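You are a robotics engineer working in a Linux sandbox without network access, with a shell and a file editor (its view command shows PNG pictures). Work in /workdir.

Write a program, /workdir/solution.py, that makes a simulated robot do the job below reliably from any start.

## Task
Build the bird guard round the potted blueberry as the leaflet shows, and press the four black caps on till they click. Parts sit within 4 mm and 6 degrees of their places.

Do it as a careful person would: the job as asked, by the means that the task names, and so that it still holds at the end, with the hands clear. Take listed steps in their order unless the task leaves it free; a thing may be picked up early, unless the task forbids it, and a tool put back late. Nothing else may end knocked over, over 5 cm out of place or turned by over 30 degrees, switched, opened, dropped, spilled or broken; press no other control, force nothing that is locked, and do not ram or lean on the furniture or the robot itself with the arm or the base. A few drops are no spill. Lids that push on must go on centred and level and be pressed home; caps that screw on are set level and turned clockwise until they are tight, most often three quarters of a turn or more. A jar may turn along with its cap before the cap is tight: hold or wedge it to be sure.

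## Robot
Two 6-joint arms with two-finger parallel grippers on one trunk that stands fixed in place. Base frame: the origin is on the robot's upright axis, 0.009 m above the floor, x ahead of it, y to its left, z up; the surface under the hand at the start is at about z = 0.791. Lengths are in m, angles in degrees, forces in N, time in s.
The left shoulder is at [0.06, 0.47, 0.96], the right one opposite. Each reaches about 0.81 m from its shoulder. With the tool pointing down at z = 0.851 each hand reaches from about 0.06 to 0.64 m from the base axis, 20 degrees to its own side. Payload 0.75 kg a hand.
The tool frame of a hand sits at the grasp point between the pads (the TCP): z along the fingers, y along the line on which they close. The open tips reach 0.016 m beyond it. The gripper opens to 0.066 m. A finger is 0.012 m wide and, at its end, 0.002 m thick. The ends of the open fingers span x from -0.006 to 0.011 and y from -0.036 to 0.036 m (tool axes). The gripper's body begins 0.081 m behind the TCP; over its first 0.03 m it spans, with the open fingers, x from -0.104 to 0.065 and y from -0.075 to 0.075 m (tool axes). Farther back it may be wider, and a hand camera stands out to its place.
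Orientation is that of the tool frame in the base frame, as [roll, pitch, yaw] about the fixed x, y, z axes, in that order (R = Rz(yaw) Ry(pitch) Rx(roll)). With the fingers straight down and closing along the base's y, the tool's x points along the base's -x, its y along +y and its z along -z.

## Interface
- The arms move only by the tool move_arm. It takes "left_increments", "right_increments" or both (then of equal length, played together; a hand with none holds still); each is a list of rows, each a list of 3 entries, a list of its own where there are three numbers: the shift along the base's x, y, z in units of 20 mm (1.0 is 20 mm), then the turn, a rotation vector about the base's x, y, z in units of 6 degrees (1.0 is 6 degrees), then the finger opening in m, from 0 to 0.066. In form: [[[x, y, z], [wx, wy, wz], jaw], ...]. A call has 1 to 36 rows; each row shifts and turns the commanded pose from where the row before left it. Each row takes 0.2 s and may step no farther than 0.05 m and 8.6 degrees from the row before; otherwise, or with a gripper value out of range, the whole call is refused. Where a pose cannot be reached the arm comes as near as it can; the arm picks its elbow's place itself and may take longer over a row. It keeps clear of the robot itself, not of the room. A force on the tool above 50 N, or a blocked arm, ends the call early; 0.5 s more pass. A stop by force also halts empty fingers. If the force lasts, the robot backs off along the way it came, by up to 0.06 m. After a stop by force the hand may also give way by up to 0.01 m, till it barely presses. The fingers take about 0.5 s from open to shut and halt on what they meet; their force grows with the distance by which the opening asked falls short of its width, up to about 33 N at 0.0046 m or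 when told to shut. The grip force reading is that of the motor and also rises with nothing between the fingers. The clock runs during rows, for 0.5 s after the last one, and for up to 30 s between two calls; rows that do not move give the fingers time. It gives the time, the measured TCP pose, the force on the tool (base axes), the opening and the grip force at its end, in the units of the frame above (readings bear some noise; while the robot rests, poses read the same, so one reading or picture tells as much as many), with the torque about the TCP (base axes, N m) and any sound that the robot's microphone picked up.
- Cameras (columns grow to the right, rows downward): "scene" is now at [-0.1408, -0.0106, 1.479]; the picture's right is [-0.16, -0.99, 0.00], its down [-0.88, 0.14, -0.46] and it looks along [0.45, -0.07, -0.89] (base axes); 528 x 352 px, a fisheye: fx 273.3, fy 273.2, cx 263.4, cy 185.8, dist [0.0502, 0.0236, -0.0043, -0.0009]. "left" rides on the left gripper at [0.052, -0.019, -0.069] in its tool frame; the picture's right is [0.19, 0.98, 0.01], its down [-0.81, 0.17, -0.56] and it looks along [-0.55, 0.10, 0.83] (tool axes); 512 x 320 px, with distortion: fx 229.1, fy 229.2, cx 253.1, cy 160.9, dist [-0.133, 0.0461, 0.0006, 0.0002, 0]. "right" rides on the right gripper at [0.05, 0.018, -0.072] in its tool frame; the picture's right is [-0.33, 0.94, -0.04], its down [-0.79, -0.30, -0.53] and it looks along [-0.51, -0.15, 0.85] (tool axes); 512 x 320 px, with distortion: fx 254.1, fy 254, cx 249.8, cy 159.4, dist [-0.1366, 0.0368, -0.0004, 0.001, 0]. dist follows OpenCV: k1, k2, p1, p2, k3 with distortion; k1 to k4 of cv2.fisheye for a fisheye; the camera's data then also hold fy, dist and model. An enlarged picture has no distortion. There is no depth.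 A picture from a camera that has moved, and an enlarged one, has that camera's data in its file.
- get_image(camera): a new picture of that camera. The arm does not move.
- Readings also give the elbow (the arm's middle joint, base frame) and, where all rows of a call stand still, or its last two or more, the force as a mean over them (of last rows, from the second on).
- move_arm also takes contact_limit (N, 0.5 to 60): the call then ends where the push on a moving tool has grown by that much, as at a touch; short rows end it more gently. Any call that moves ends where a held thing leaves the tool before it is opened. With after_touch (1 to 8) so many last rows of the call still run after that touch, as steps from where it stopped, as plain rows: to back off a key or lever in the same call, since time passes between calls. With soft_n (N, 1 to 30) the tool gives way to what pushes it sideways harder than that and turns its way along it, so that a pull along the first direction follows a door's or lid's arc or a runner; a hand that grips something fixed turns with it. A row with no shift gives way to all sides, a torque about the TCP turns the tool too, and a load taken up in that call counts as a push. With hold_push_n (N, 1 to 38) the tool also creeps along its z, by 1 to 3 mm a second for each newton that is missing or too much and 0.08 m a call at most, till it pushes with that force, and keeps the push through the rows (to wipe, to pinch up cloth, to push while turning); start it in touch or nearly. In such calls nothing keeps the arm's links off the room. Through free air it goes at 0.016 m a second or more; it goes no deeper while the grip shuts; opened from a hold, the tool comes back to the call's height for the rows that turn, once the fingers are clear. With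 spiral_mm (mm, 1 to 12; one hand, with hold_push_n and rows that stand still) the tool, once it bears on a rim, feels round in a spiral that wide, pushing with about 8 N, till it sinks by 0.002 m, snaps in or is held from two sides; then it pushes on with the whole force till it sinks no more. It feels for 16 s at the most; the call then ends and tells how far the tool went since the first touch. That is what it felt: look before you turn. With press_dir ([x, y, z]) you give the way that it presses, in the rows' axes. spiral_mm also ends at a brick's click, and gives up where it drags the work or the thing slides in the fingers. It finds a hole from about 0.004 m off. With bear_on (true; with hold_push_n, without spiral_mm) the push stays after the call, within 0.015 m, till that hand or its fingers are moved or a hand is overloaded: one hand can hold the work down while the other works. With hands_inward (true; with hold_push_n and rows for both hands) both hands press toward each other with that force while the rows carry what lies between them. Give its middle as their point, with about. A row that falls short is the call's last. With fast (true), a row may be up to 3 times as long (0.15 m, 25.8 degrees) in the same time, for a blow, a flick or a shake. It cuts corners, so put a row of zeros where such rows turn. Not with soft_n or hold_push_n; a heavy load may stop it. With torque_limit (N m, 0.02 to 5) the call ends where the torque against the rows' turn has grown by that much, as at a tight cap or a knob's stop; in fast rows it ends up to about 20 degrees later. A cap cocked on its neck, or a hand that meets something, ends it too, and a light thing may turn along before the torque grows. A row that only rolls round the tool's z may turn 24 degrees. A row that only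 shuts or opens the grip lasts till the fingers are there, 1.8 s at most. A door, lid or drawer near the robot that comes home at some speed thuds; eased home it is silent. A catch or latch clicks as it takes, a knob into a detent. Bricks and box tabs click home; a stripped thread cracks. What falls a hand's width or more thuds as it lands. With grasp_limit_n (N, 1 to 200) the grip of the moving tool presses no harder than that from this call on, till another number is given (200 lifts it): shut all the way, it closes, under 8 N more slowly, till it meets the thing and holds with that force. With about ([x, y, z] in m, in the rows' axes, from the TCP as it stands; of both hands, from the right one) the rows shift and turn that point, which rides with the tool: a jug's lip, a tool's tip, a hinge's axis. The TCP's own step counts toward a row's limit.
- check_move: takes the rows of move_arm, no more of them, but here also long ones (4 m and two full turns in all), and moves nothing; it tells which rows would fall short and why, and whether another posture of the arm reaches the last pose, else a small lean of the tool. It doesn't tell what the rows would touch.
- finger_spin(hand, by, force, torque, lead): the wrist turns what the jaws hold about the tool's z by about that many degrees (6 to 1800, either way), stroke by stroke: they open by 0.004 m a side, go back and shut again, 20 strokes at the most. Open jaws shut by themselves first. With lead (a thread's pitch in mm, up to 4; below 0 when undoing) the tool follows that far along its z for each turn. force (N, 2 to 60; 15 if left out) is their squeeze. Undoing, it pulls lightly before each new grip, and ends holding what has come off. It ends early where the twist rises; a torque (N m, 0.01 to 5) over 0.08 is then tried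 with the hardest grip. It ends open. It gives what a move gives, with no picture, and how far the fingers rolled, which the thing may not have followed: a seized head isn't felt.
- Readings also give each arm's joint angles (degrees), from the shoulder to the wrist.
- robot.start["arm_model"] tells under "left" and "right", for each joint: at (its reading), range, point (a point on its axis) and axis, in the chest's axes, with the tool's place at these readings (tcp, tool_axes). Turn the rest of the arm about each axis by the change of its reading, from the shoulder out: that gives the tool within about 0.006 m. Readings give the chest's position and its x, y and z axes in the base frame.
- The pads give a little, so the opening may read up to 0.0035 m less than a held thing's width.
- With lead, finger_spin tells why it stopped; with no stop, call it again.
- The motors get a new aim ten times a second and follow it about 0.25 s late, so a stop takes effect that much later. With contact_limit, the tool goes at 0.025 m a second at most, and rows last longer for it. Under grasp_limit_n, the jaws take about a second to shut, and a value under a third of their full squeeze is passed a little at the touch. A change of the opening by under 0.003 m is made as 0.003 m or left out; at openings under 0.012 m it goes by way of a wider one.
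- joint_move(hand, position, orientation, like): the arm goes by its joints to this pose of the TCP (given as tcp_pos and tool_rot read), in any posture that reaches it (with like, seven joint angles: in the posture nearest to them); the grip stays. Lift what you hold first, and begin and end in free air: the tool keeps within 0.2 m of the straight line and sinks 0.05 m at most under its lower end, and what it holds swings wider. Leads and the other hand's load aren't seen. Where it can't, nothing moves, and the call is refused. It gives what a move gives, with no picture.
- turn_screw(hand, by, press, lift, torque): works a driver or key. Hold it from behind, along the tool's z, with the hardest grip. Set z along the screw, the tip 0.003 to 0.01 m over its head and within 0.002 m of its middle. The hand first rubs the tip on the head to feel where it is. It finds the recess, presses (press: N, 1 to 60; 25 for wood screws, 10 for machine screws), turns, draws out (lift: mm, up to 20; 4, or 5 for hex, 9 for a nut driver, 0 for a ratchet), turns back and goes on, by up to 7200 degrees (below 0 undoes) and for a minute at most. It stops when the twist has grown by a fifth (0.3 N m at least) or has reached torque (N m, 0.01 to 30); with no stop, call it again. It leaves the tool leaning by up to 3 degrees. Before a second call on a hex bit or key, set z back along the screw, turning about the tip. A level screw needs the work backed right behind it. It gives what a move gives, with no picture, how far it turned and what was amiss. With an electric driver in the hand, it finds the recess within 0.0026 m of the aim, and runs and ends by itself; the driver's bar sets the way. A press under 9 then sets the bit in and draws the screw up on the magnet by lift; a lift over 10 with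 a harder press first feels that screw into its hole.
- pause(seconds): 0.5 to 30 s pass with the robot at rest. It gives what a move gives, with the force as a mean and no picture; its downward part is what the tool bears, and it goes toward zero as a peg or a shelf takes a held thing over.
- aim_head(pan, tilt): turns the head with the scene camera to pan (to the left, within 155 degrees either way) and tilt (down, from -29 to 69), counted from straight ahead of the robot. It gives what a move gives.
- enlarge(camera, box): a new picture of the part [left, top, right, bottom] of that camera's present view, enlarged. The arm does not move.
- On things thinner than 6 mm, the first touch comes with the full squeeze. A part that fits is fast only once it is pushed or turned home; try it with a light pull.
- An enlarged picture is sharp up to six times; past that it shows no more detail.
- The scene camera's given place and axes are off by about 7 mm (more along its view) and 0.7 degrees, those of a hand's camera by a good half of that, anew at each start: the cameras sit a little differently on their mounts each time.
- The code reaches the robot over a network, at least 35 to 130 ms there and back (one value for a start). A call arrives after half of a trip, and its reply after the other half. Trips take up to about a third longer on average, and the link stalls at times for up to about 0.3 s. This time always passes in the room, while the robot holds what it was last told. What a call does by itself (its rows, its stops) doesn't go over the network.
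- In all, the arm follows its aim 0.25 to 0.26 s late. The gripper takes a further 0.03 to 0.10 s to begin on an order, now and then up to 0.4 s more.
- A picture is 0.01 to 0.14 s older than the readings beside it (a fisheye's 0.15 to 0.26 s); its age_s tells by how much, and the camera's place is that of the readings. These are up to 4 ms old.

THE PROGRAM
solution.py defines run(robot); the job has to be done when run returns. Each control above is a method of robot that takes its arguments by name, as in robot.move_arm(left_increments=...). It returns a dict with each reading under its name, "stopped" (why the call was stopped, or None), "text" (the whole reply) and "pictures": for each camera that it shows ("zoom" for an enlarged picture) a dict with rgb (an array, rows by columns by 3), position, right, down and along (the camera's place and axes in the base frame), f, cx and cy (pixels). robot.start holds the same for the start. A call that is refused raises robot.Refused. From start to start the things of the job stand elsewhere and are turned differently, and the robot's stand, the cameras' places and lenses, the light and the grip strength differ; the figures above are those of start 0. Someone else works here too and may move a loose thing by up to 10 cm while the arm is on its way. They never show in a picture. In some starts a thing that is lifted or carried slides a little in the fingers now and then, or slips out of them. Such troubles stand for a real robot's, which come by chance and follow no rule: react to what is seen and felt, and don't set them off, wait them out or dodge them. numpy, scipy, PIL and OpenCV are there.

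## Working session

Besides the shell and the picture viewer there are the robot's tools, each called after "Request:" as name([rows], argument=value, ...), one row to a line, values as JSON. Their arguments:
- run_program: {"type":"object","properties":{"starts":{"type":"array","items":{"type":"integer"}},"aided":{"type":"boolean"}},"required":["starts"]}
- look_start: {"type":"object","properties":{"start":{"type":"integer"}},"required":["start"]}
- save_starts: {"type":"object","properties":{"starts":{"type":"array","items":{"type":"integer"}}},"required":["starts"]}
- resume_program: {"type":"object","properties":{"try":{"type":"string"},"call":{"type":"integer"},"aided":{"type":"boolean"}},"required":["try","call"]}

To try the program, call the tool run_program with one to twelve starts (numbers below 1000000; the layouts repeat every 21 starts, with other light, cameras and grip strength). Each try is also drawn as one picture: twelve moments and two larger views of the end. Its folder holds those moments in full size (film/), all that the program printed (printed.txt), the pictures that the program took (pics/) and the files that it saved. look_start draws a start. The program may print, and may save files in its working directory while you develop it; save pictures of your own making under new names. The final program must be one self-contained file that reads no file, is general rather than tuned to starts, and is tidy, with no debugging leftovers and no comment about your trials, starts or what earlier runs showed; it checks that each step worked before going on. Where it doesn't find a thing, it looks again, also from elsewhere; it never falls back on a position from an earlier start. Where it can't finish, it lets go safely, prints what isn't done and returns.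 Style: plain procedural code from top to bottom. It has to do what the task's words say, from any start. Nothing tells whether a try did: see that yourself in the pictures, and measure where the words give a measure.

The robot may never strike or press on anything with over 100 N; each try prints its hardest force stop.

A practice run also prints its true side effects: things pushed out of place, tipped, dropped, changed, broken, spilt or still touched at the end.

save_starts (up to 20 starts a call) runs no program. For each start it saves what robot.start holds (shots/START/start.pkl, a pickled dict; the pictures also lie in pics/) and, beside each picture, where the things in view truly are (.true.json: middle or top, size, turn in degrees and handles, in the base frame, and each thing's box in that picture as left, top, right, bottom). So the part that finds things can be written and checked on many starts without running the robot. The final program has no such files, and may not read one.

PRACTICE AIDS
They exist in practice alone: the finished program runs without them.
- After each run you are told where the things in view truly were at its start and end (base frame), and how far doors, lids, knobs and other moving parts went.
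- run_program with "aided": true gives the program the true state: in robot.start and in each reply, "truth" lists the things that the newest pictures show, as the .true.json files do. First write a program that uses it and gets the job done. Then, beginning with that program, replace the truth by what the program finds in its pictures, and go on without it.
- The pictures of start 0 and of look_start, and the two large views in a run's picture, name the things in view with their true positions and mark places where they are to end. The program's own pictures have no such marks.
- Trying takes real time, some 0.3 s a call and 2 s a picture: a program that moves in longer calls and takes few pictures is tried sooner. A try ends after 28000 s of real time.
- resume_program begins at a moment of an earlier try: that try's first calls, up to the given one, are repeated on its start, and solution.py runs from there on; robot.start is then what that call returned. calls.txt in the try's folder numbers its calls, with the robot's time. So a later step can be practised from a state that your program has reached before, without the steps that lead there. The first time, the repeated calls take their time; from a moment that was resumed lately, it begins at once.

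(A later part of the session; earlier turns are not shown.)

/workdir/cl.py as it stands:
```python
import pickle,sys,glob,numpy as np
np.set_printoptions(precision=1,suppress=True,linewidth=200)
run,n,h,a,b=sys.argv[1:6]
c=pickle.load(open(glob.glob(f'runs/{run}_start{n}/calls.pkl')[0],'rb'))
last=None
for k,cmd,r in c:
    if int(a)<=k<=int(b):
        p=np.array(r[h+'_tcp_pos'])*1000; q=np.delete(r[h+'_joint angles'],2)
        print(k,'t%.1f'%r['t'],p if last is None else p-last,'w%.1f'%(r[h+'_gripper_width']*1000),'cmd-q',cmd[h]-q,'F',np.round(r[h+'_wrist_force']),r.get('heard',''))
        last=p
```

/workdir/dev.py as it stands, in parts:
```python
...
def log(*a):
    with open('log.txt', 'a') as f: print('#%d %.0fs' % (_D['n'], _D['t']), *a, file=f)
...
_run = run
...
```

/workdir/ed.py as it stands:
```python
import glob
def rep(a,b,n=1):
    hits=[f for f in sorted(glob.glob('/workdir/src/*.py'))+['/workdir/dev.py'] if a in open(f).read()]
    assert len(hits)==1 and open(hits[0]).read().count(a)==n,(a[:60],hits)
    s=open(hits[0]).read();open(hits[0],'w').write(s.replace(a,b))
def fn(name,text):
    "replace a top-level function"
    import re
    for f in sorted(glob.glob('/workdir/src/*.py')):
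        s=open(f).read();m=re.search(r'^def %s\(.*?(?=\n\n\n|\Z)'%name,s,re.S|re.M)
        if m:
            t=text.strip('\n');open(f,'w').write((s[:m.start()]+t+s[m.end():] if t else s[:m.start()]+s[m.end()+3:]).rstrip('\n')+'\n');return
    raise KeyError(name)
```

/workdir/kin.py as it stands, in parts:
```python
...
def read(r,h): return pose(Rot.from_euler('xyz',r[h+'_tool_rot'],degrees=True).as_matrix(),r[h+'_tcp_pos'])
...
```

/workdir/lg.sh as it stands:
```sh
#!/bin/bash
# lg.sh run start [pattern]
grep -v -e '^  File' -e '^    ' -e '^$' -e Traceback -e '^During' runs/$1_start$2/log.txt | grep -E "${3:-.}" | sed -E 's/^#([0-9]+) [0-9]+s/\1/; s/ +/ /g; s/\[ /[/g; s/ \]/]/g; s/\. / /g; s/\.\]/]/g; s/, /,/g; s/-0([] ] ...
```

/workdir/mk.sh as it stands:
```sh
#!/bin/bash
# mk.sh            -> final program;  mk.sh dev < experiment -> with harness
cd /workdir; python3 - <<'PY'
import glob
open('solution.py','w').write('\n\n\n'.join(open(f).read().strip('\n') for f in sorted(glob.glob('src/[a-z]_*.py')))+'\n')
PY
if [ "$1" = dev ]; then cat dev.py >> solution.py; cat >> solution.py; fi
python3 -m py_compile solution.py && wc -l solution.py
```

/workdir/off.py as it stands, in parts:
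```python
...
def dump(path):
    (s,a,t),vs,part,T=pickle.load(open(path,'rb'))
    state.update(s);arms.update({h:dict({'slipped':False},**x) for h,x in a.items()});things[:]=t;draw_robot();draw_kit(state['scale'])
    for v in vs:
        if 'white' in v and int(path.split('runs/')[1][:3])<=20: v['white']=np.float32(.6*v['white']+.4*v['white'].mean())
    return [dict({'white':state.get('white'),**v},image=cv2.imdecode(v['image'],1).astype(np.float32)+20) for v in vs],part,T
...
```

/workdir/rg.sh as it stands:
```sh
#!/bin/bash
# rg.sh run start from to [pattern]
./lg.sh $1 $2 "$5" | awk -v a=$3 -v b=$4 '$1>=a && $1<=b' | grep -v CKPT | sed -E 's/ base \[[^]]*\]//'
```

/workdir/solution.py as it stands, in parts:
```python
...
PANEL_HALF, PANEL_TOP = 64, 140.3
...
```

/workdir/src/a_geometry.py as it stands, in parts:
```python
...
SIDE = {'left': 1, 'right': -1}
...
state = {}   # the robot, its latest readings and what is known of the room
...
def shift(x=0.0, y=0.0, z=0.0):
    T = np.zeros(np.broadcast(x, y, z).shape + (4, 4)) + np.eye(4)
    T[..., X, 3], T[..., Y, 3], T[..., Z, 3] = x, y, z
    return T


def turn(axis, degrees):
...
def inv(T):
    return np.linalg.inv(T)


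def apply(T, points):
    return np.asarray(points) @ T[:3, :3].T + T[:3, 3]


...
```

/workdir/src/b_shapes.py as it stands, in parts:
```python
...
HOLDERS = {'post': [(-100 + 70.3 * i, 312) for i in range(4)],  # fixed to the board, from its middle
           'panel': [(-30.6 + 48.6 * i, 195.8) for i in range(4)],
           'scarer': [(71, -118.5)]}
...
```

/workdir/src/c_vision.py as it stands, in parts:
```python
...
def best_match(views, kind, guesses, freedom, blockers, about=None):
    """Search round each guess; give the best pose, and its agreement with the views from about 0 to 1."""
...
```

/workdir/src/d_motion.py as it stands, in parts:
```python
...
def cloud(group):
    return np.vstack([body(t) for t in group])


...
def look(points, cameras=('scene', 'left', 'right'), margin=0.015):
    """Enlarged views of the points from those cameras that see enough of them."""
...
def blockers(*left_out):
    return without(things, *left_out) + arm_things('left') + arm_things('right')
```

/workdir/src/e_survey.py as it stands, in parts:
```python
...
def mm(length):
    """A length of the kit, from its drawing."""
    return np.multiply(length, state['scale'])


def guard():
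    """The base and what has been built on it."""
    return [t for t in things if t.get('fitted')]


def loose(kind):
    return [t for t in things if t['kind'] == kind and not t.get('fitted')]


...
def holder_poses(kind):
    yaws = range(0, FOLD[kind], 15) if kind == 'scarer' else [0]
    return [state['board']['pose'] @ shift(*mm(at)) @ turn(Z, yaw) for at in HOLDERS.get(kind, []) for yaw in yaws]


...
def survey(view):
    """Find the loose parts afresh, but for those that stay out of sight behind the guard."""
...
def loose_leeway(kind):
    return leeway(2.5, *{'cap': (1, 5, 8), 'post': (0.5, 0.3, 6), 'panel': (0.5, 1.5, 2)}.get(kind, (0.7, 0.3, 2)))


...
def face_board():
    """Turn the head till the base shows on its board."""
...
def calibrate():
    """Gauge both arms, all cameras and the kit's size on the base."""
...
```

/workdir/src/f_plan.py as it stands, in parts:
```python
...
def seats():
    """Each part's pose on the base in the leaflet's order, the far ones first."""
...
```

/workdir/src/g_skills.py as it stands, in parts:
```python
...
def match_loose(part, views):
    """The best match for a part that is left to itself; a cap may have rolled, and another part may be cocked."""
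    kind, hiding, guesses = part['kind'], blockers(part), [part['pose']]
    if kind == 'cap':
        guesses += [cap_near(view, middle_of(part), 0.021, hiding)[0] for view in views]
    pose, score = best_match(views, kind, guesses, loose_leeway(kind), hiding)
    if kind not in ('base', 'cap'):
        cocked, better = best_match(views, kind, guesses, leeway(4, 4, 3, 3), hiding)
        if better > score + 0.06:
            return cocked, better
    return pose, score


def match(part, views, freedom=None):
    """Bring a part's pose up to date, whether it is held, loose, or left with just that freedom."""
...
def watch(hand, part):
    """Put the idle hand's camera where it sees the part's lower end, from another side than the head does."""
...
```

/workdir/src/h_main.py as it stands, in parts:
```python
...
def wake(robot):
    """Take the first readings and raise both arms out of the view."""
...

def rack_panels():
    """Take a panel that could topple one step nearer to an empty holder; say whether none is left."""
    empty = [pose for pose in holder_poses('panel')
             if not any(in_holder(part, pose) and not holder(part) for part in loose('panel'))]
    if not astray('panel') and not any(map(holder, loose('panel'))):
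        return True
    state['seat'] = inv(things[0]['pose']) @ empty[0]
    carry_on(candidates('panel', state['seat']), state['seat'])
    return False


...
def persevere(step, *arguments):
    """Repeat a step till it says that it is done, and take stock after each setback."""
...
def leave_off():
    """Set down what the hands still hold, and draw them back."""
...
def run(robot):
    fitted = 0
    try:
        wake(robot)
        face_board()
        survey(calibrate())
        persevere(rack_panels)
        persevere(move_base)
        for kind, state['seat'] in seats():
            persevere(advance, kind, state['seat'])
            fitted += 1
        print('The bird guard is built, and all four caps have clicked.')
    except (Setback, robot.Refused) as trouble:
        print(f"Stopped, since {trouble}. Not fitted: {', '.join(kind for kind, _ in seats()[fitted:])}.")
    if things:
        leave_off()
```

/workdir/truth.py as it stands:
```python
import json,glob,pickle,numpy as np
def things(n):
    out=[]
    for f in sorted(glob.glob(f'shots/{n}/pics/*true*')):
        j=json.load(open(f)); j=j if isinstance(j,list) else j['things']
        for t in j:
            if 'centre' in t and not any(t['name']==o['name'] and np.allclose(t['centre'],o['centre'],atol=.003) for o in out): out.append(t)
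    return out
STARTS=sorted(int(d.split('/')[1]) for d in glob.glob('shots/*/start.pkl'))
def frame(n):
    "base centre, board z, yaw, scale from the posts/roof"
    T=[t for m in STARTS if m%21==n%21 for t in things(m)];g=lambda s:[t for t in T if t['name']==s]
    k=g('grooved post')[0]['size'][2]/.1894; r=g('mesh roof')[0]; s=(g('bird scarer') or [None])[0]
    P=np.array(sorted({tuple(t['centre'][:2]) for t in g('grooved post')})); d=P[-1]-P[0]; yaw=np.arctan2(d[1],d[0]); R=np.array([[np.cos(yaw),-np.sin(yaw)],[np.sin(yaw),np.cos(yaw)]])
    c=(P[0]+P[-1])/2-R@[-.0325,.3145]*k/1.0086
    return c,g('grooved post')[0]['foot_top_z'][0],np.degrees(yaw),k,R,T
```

```bash
cd /workdir && cat > t57.py <<'EOF'
exec(open('off.py').read())
for f in ['runs/021_start41/o/0065_survey.pkl']+sorted(glob.glob('runs/02[01]_start*/o/006*_survey.pkl'))[::2]:
    (v,),_,T=dump(f);B=inv(state['board']['pose']);out=[]
    for H in holder_poses('panel'):
        p=min(loose('panel'),key=lambda p:np.linalg.norm((p['pose']-H)[:3,3]));r=[]
        for s in(0,-1,1):
            fr=np.diag([0.001,0.004,0.0005,0,0.02,0.01]) if s==0 else np.diag([0.001,0.006,0.0005,0,0.02,0.03])
            P,sc=best_match([v],'panel',[H@shift(mm(13)*s)@turn(Y,-4*s)],fr,blockers(p));r.append('%d(%.0f)'%(100*sc,apply(inv(H),P[:3,3])[0]*1000))
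        out.append(' '.join(r))
    print(f[5:16],' | '.join(out))
EOF
python3 t57.py
```

```text
021_start41 60(2) 54(-9) 51(14) | 69(3) 71(-11) 62(14) | 72(1) 73(-12) 60(15) | 82(1) 85(-13) 85(15)
020_start0/ 43(-0) 54(-12) 51(13) | 66(-1) 53(-14) 69(12) | 80(-1) 65(-12) 81(13) | 85(-1) 72(-14) 86(12)
020_start13 71(-0) 46(-12) 69(12) | 66(-1) 49(-13) 63(12) | 72(-1) 48(-13) 68(12) | 82(-1) 52(-13) 83(12)
020_start18 78(0) 49(-15) 78(12) | 71(-1) 58(-14) 75(13) | 82(-1) 78(-14) 81(13) | 85(1) 86(-13) 88(15)
020_start31 80(0) 51(-11) 79(12) | 77(1) 62(-14) 70(15) | 78(1) 68(-14) 73(15) | 82(-1) 54(-14) 85(13)
020_start6/ 74(0) 46(-12) 73(12) | 73(0) 60(-14) 70(13) | 72(-1) 48(-12) 69(12) | 82(0) 71(-14) 81(13)
021_start22 78(-0) 46(-13) 74(12) | 72(-1) 56(-15) 73(13) | 83(-1) 63(-15) 80(13) | 79(-1) 56(-14) 80(13)
021_start30 76(0) 53(-11) 78(13) | 71(-0) 65(-14) 70(13) | 78(-0) 69(-14) 79(13) | 80(0) 70(-14) 81(14)
021_start34 84(1) 68(-12) 75(14) | 73(1) 65(-13) 68(14) | 72(-0) 68(-13) 69(14) | 89(1) 85(-13) 89(14)
021_start37 60(-0) 40(-11) 63(11) | 42(-1) 31(-12) 47(12) | 53(-1) 48(-14) 52(13) | 71(1) 64(-13) 72(15)
021_start41 60(2) 53(-12) 51(14) | 69(3) 71(-11) 61(14) | 73(1) 73(-12) 56(15) | 87(2) 85(-13) 76(14)
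021_start49 69(1) 53(-15) 73(15) | 60(1) 51(-13) 60(15) | 68(1) 58(-13) 64(15) | 83(2) 71(-13) 84(15)
```

```bash
cd /workdir && python3 - <<'EOF'
from ed import *
rep("""    pose, score = best_match(views, kind, guesses, loose_leeway(kind), hiding)
    if kind not in""","""    elif kind == 'panel':
        guesses += [*part['pose'] @ shift(z=mm(PANEL_TOP)) @ turn(Y, [-5, 5]) @ shift(z=-mm(PANEL_TOP))]
    pose, score = best_match(views, kind, guesses, loose_leeway(kind), hiding)
    if kind not in""")
rep("""def rack_panels():""","""def inspect_panels():
    \"\"\"Look from the side too, since the head cannot tell whether a panel stands in its holder or leans against it.\"\"\"
    panels = sorted(loose('panel'), key=lambda part: part['pose'][X, 3])
    for hand, panel in zip(SIDE, panels[1:]):
        with suppress(Setback):
            watch(hand, panel)
    views = look(cloud(panels)) if panels else []
    for panel in panels:
        with suppress(Setback):
            match(panel, views)


def rack_panels():""")
rep("""        persevere(rack_panels)
""","""        inspect_panels()
        persevere(rack_panels)
""")
EOF
./mk.sh dev <<'EOF'
def experiment(robot):
    wake(robot); face_board(); survey(calibrate()); inspect_panels()
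    log('feet', [(1000*min((apply(inv(H), p['pose'][:3,3]) for H in holder_poses('panel')), key=np.linalg.norm)).round().tolist() for p in loose('panel')])
    persevere(rack_panels)
    S = seats()
    for i in (3, 5, 12, 14):
        state['seat'] = S[i][1]; persevere(advance, *S[i])
    leave_off(); log('END', len(guard()))
EOF
```

```text
2276 solution.py
```

Request:
run_program(starts=[41,21,46], aided=true)

```text
start 41: the program ran to its end; ended at 440 s after 273 calls; force stops 0; side effects: none; picture: runs/023_start41/film.png
truly, at the start (base frame, m): grooved post middle [0.605, 0.15, 0.898], turned -91.0 degrees; mesh panel middle [0.599, 0.035, 0.874], turned -95.0 degrees; grooved post middle [0.535, 0.156, 0.898], turned 85.0 degrees; mesh panel middle [0.551, 0.039, 0.874], turned -95.0 degrees; grooved post middle [0.466, 0.161, 0.898], turned 85.0 degrees; mesh panel middle [0.494, 0.034, 0.874], turned -97.0 degrees; grooved post middle [0.396, 0.167, 0.898], turned 85.0 degrees; mesh panel middle [0.454, 0.047, 0.874], turned -95.0 degrees; little saucer middle [0.361, -0.275, 0.813], turned -95.0 degrees; potted blueberry middle [0.352, -0.381, 0.878], turned -95.0 degrees; mesh roof middle [0.501, -0.394, 0.82], turned -95.0 degrees; bird scarer middle [0.529, -0.275, 0.84], turned -95.0 degrees; post cap middle [0.54, 0.25, 0.804], turned -129.0 degrees; post cap middle [0.282, -0.02, 0.804], turned 18.0 degrees; post cap middle [0.412, 0.011, 0.816], turned -127.0 degrees; grow bag rim middle [0.55, 0.884, 0.984]
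truly, at the end (base frame, m): grooved post middle [0.605, 0.15, 0.898], turned -91.0 degrees; mesh panel middle [0.599, 0.035, 0.874], turned -95.0 degrees; grooved post middle [0.535, 0.156, 0.898], turned 85.0 degrees; mesh panel middle [0.551, 0.039, 0.874], turned -95.0 degrees; grooved post middle [0.442, -0.076, 0.903], turned 85.0 degrees; mesh panel middle [0.507, 0.041, 0.874], turned -95.0 degrees; grooved post middle [0.569, -0.226, 0.903], turned -5.0 degrees; mesh panel middle [0.454, 0.047, 0.874], turned -95.0 degrees; little saucer middle [0.361, -0.275, 0.813], turned -95.0 degrees; potted blueberry middle [0.352, -0.381, 0.878], turned -95.0 degrees; mesh roof middle [0.501, -0.394, 0.82], turned -95.0 degrees; bird scarer middle [0.529, -0.275, 0.84], turned -95.0 degrees; post cap middle [0.54, 0.25, 0.804], turned -129.0 degrees; post cap middle [0.569, -0.226, 0.999], turned -23.0 degrees; post cap middle [0.442, -0.076, 0.999], turned 103.0 degrees
truly, parts that move: small spray bottle trigger turns from 0 (shut) to 20 (open) degrees: -0 at the start, -0 to -0 on the way, -0 at the end

start 21: the program ran to its end; ended at 426 s after 261 calls; force stops 0; side effects: none; picture: runs/023_start21/film.png
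truly, at the start (base frame, m): grooved post middle [0.589, 0.303, 0.899], turned 94.0 degrees; mesh panel middle [0.601, 0.186, 0.874], turned -86.0 degrees; grooved post middle [0.519, 0.298, 0.899], turned 94.0 degrees; mesh panel middle [0.552, 0.183, 0.874], turned -86.0 degrees; grooved post middle [0.448, 0.293, 0.899], turned 94.0 degrees; mesh panel middle [0.503, 0.179, 0.874], turned -86.0 degrees; grooved post middle [0.377, 0.287, 0.899], turned 94.0 degrees; mesh panel middle [0.439, 0.162, 0.874], turned -73.0 degrees; little saucer middle [0.41, -0.162, 0.812], turned -86.0 degrees; potted blueberry middle [0.416, -0.27, 0.879], turned -86.0 degrees; mesh roof middle [0.568, -0.26, 0.82], turned -86.0 degrees; bird scarer middle [0.578, -0.136, 0.84], turned -86.0 degrees; post cap middle [0.392, 0.055, 0.815], turned -99.0 degrees; post cap middle [0.331, 0.322, 0.803], turned -55.0 degrees; post cap middle [0.403, 0.375, 0.803], turned -105.0 degrees; post cap middle [0.314, 0.162, 0.803], turned -122.0 degrees
truly, at the end (base frame, m): grooved post middle [0.461, 0.05, 0.905], turned -176.0 degrees; mesh panel middle [0.601, 0.186, 0.874], turned -86.0 degrees; grooved post middle [0.612, -0.081, 0.905], turned 4.0 degrees; mesh panel middle [0.552, 0.182, 0.874], turned -86.0 degrees; grooved post middle [0.448, 0.292, 0.899], turned 94.0 degrees; mesh panel middle [0.503, 0.179, 0.874], turned -86.0 degrees; grooved post middle [0.377, 0.287, 0.899], turned 94.0 degrees; mesh panel middle [0.451, 0.18, 0.874], turned -86.0 degrees; little saucer middle [0.41, -0.162, 0.812], turned -86.0 degrees; potted blueberry middle [0.416, -0.27, 0.879], turned -86.0 degrees; mesh roof middle [0.568, -0.26, 0.82], turned -86.0 degrees; bird scarer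 middle [0.578, -0.136, 0.84], turned -86.0 degrees; post cap middle [0.612, -0.081, 1.001], turned -108.0 degrees; post cap middle [0.331, 0.322, 0.803], turned -55.0 degrees; post cap middle [0.403, 0.375, 0.803], turned -105.0 degrees; post cap middle [0.461, 0.05, 1.001], turned -144.0 degrees

start 46: the program ran to its end; ended at 383 s after 220 calls; force stops 0; side effects: none; picture: runs/023_start46/film.png
truly, at the start (base frame, m): grooved post middle [0.601, 0.34, 0.91], turned 90.0 degrees; mesh panel middle [0.604, 0.223, 0.886], turned -90.0 degrees; grooved post middle [0.53, 0.34, 0.91], turned 90.0 degrees; mesh panel middle [0.555, 0.223, 0.886], turned -90.0 degrees; grooved post middle [0.459, 0.34, 0.91], turned -86.0 degrees; mesh panel middle [0.506, 0.222, 0.886], turned -90.0 degrees; grooved post middle [0.388, 0.339, 0.91], turned 90.0 degrees; mesh panel middle [0.457, 0.222, 0.886], turned -90.0 degrees; little saucer middle [0.39, -0.113, 0.824], turned -90.0 degrees; potted blueberry middle [0.389, -0.221, 0.89], turned -90.0 degrees; mesh roof middle [0.542, -0.221, 0.831], turned -90.0 degrees; bird scarer middle [0.56, -0.097, 0.852], turned -90.0 degrees; post cap middle [0.456, 0.407, 0.814], turned -64.0 degrees; post cap middle [0.379, 0.386, 0.815], turned 11.0 degrees; guard board middle [0.489, 0.025, 0.819], turned -90.0 degrees; guard base middle [0.527, 0.025, 0.831], turned -90.0 degrees
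truly, at the end (base frame, m): grooved post middle [0.601, 0.34, 0.91], turned 90.0 degrees; mesh panel middle [0.604, 0.223, 0.886], turned -90.0 degrees; grooved post middle [0.599, -0.045, 0.916], turned 0.0 degrees; mesh panel middle [0.555, 0.223, 0.886], turned -90.0 degrees; grooved post middle [0.459, 0.34, 0.91], turned -86.0 degrees; mesh panel middle [0.506, 0.222, 0.886], turned -90.0 degrees; grooved post middle [0.456, 0.096, 0.916], turned -180.0 degrees; mesh panel middle [0.457, 0.222, 0.886], turned -90.0 degrees; little saucer middle [0.39, -0.113, 0.824], turned -90.0 degrees; potted blueberry middle [0.389, -0.221, 0.89], turned -90.0 degrees; mesh roof middle [0.542, -0.221, 0.831], turned -90.0 degrees; bird scarer middle [0.56, -0.097, 0.852], turned -90.0 degrees; post cap middle [0.456, 0.096, 1.013], turned 58.0 degrees; post cap middle [0.668, 0.245, 0.814], turned -129.0 degrees; post cap middle [0.599, -0.045, 1.013], turned -121.0 degrees
Setback: the left arm was stopped (stopped in row 28 (left hand): the held thing left the tool; the commanded pose is now the measured one).
```

```bash
cd /workdir && for s in 41 21; do W=125 ./rg.sh 023 $s 66 112 'feet|panel|to seat|!!' | grep -v "match panel slr 0.[0-9]* \[[^]]*\] $" | head -16; echo; done; W=125 ./rg.sh 023 46 66 80 'feet|panel'; for s in 41 21 46; do echo; W=110 ./lg.sh 023 $s 'press|!!' | grep -v CKPT; done
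```

```text
71 match panel slr 0.62 [3.1 0.2 -0.1 -1 -1.2 -0.5] err [6.3 -1.4 -1.2] lean 3.8/1
71 match panel slr 0.75 [-15.3 -0.4 -3.9 -0.2 7.9 -2] err [7.1 -1.4 -5.3] lean 4.5/4
71 match panel slr 0.69 [0.8 0 -0.1 -0.5 0.8 0] err [6.5 -0.9 -1] lean 1.5/1
71 match panel slr 0.73 [0.6 -1.3 0 -0.6 1.2 -0.5] err [6.7 -0.9 -1.1] lean 1.4/1
71 feet [[2.0,3.0,-1.0],[-13.0,-8.0,-5.0],[2.0,3.0,-0.0],[4.0,2.0,-1.0]]
75 match panel slr 0.65 [-0.5 0.1 0.1 0 0.2 -0.2] err [6.8 -1.3 -5.2] lean 4.7/4
81 took right panel True width 2.5 33.1 [0.4 0.3 -3.7 -0.1 0.1 0]
85 match panel slr 0.74 [0.6 0.9 3.9 0.2 0.2 0] err [7.5 -0.1 -0.4] lean 4.6/5
90 to seat [-1.9 -0.2 -34.4 -3.2 4.3 0] err [7.9 -1 -2.4] lean 5.3/6
99 to seat [-1.8 0.4 -4.6 -0.1 0.3 0.1] err [7.8 -0.9 -3.9] lean 0.4/1

71 match panel slr 0.78 [0 0 -0.2 0.1 0.1 0.4] err [0.5 0.7 1.3] lean 3.2/3
71 match panel slr 0.75 [0.8 -0.3 -0.4 -0.2 -0.3 -0.4] err [-0.4 0.7 1.2] lean 1.4/1
71 match panel slr 0.80 [0.7 -0.2 -0.5 -0.3 -0.2 -0.2] err [-0.4 -0.1 1.1] lean 1.4/1
71 match panel slr 0.80 [0.2 -0.2 -0.5 -0.1 0.1 0] err [-0.7 0.7 1] lean 1.4/1
71 feet [[1.0,-1.0,-1.0],[-19.0,-14.0,-0.0],[2.0,-1.0,-1.0],[2.0,-1.0,-1.0]]
75 match panel slr 0.79 [0.3 0.2 -0.2 0 0 0] err [0.7 0.8 1] lean 3.2/3
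78 took left panel True width 2.6 30.7 [0 -0.3 -0.5 0.1 0 0]
82 match panel slr 0.83 [-0.5 0 -0.8 0 0.2 0.1] err [0.2 1.2 -0.9] lean 3.1/3
88 to seat [-1.1 2.1 -35.3 3.8 4.2 0.1] err [0.5 0.9 -0.3] lean 5.7/6
99 to seat [0 -0.5 -19.7 0.3 -0.5 0.1] err [0.3 1 0.4] lean 0.6/0
104 to seat [1.6 -1.6 -38 -0.6 -0.1 0.4] err [0.3 1.2 -0.3] lean 0.6/1
110 to seat [-2.4 1.3 -34.8 3.7 4.4 0.3] err [0.6 1.4 0.1] lean 5.8/6

71 match panel slr 0.73 [0.5 0 -0.1 0.1 -0.2 0.1] err [2.5 3.9 1] lean 1.7/1
71 match panel slr 0.74 [0.3 0.1 -0.3 0.1 -0.1 0] err [2.6 4.6 0.8] lean 1.4/1
71 match panel slr 0.72 [0.3 0.1 -0.1 0.1 -0.2 0] err [2.8 4.2 1] lean 1.5/1
71 match panel slr 0.76 [-0.2 0.2 0 0 0 0.1] err [2.9 4.9 1] lean 1.4/1
71 feet [[2.0,-4.0,-0.0],[1.0,-4.0,-0.0],[1.0,-4.0,-0.0],[1.0,-4.0,-1.0]]

233 press [1.2 -0.8 -0.9 -0.8 -0.2 0.2] [0.6,-0.3,12.1] 0
234 press [1.5 -2.6 -1.9 -1.2 -0.1 0] [-4.9,-6.4,16.1] 0
235 !! None ['heard: snap']
235 press [1.4 -2.1 -2.4 -1.3 0.1 0.3] [0.7,-0.2,22.9] 1
236 press [1.6 -1.7 -1.8 -1.5 0 0.5] [-0.1,-0.7,-0.8] 1
267 press [-0.3 0.4 -1 -0.3 -0.2 -0.2] [-3.5,2.8,9.8] 1
268 press [0.4 0.1 -1.7 -0.2 -0.1 -0.2] [-4.9,5.7,15.6] 1
269 !! None ['heard: snap']
269 press [0.2 0.1 -1.9 -0.2 -0.3 -0.2] [1.3,-0.5,23.9] 2
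270 press [0.2 -0.8 -1.5 -0.1 -0.1 -0.1] [-5.7,4.8,-4.6] 2

222 press [-0.2 -0.1 -1.7 -0.4 -0.1 0.3] [-1.9,-1.4,10.3] 0
223 !! None ['heard: snap']
223 press [0.3 -0.4 -2.7 -0.2 0.1 0.3] [0.2,1.1,15.6] 1
224 press [-0.1 -0.8 -2.2 -0.2 -0.1 0.3] [7.8,8.7,1.3] 1
256 press [-0.5 -0.6 -1.8 -0.2 0.5 0.2] [4.8,-0.7,11.9] 1
257 !! None ['heard: snap']
257 press [-0.4 -0.6 -2.2 -0.1 0.9 0.4] [-3.3,2.9,15.7] 2
258 press [-0.3 -0.9 -1.7 -0.3 0.9 0.5] [10.9,-6.1,3.2] 2

81 !! stopped in row 28 (left hand): the held thing left the tool; the commanded pose is now the measured one 
182 press [0.2 -0.3 -3.4 0.1 0 0.1] [-11.6,6.5,7.8] 0
183 press [-0.1 -0.7 -3.8 0.1 -0.2 -0.3] [4.8,-3.4,17.1] 0
184 !! None ['heard: snap']
184 press [0.3 -0.5 -5.4 0.1 0 0.2] [0.8,-0.9,20.4] 1
185 press [-0.1 -0.8 -4.1 0 -0.1 0.2] [10.9,-6.7,-0.4] 1
213 press [0.6 -0.5 -0.8 0.3 -0.2 -0.3] [-1.7,2.4,10.6] 1
214 press [0.7 -0.3 -1.1 0.8 -0.1 -0.5] [-2.9,5.4,13.3] 1
215 press [0.5 -0.1 -2 0.6 -0.1 -0.4] [1.9,-2.5,20.7] 1
216 !! None ['heard: snap']
216 press [0.9 0.2 -2.6 0.5 -0.2 -0.4] [2.4,-3.6,28.6] 2
217 press [0.7 -0.7 -1.9 0.2 -0.5 -0.4] [5.0,-8.3,3.4] 2
```

```bash
cd /workdir && W=125 ./rg.sh 023 21 104 135 'to seat|!!|plan'; W=125 ./rg.sh 023 46 76 110 'to seat|!!|plan|survey|took'; python3 cl.py 023 21 left 92 97;  python3 cl.py 023 21 left 113 122
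```

```text
104 to seat [1.6 -1.6 -38 -0.6 -0.1 0.4] err [0.3 1.2 -0.3] lean 0.6/1
110 to seat [-2.4 1.3 -34.8 3.7 4.4 0.3] err [0.6 1.4 0.1] lean 5.8/6
116 to seat [-1.4 -3.2 -6.3 -0.3 0.8 -0.1] err [0.1 1.1 0] lean 0.9/1
119 plan left hand over 2.1 grip [0 0 156.5] t35 [[7,22,86,37,69,-92],[52,19,72,24,63,-44]]
131 plan left hand over 1.8 grip [1.4 0.2 155.3] t35 [[45,7,88,28,62,-53]]
77 took left post True width 22.3 20.9 [-0.5 -0.4 -0.9 0.1 -0.4 0.1]
80 plan left hand over 1.8 grip [-0.6 -0.3 156.7] t35 [[44,6,87,27,64,-53]]
81 !! stopped in row 28 (left hand): the held thing left the tool; the commanded pose is now the measured one ['heard: thud']
91 survey sa93 pl86 ro73 po84 po84 po73 po77 pa82 pa80 pa77 pa76 sc77 ca90 ca70
91 plan right seat 0.3 grip [0 0 101.4] t65 [[53,36,87,94,33,-113],[50,52,55,-72,46,91]]
98 took right post True width 22.3 21.0 [0.2 -0.8 0 -0.1 0 0.1]
101 plan right seat 0.4 grip [-0.1 -0.2 100.5] t65 [[50,52,56,-72,46,91]]
106 to seat [-2.4 -2.5 -37.4 -4.2 3.7 -0.2] err [5.2 5.8 0.7] lean 5.6/6
92 t176.5 [443.4 183.3 972.6] w2.6 cmd-q [-0.3 -0.3 -0.1  0.5  0.1 -0.3] F [2. 0. 4.] 
93 t177.3 [-0.5  0.2 -0.9] w2.6 cmd-q [-0.2 -0.5 -0.6  0.5  0.2 -0.3] F [-10.   4.  -3.] 
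94 t178.2 [0.1 0.3 1.4] w2.6 cmd-q [-0.2 -2.1 -0.5  0.3  0.1 -0.1] F [ 3. -2. -7.] 
95 t182.8 [10.6 -5.5 -7.6] w2.7 cmd-q [ 0.5  0.7  0.1 -0.2 -0.5  0.2] F [-4.  3. 13.] 
117 t197.1 [453.4 178.3 947.4] w2.6 cmd-q [ 0.2 -0.4 -0.1  0.6 -0.1  0.1] F [0. 0. 4.] 
118 t198.5 [ 0.  -0.2  0. ] w16.6 cmd-q [ 0.2 -0.4 -0.1  0.6 -0.1  0.2] F [1. 0. 1.] 
119 t200.6 [-0.2  9.5 48.4] w16.6 cmd-q [ 0.  -1.8 -0.7  0.   0.1  0.2] F [ 3. -2. -6.] 
120 t204.6 [ 61.  139.8   4.8] w40.6 cmd-q [ 0.  -0.6  0.2  0.6 -0.5 -0.2] F [-1.  1.  3.] 
```

```bash
cd /workdir && python3 - <<'EOF'
from ed import *
rep("(-30.6 + 48.6 * i, 195.8)","(-29.4 + 48.6 * i, 195.8)")
EOF
cp -r src old/src_024; ./mk.sh dev <<'EOF'
def experiment(robot):
    _run(robot); log('END', len(guard()))
EOF
```

```text
2270 solution.py
```

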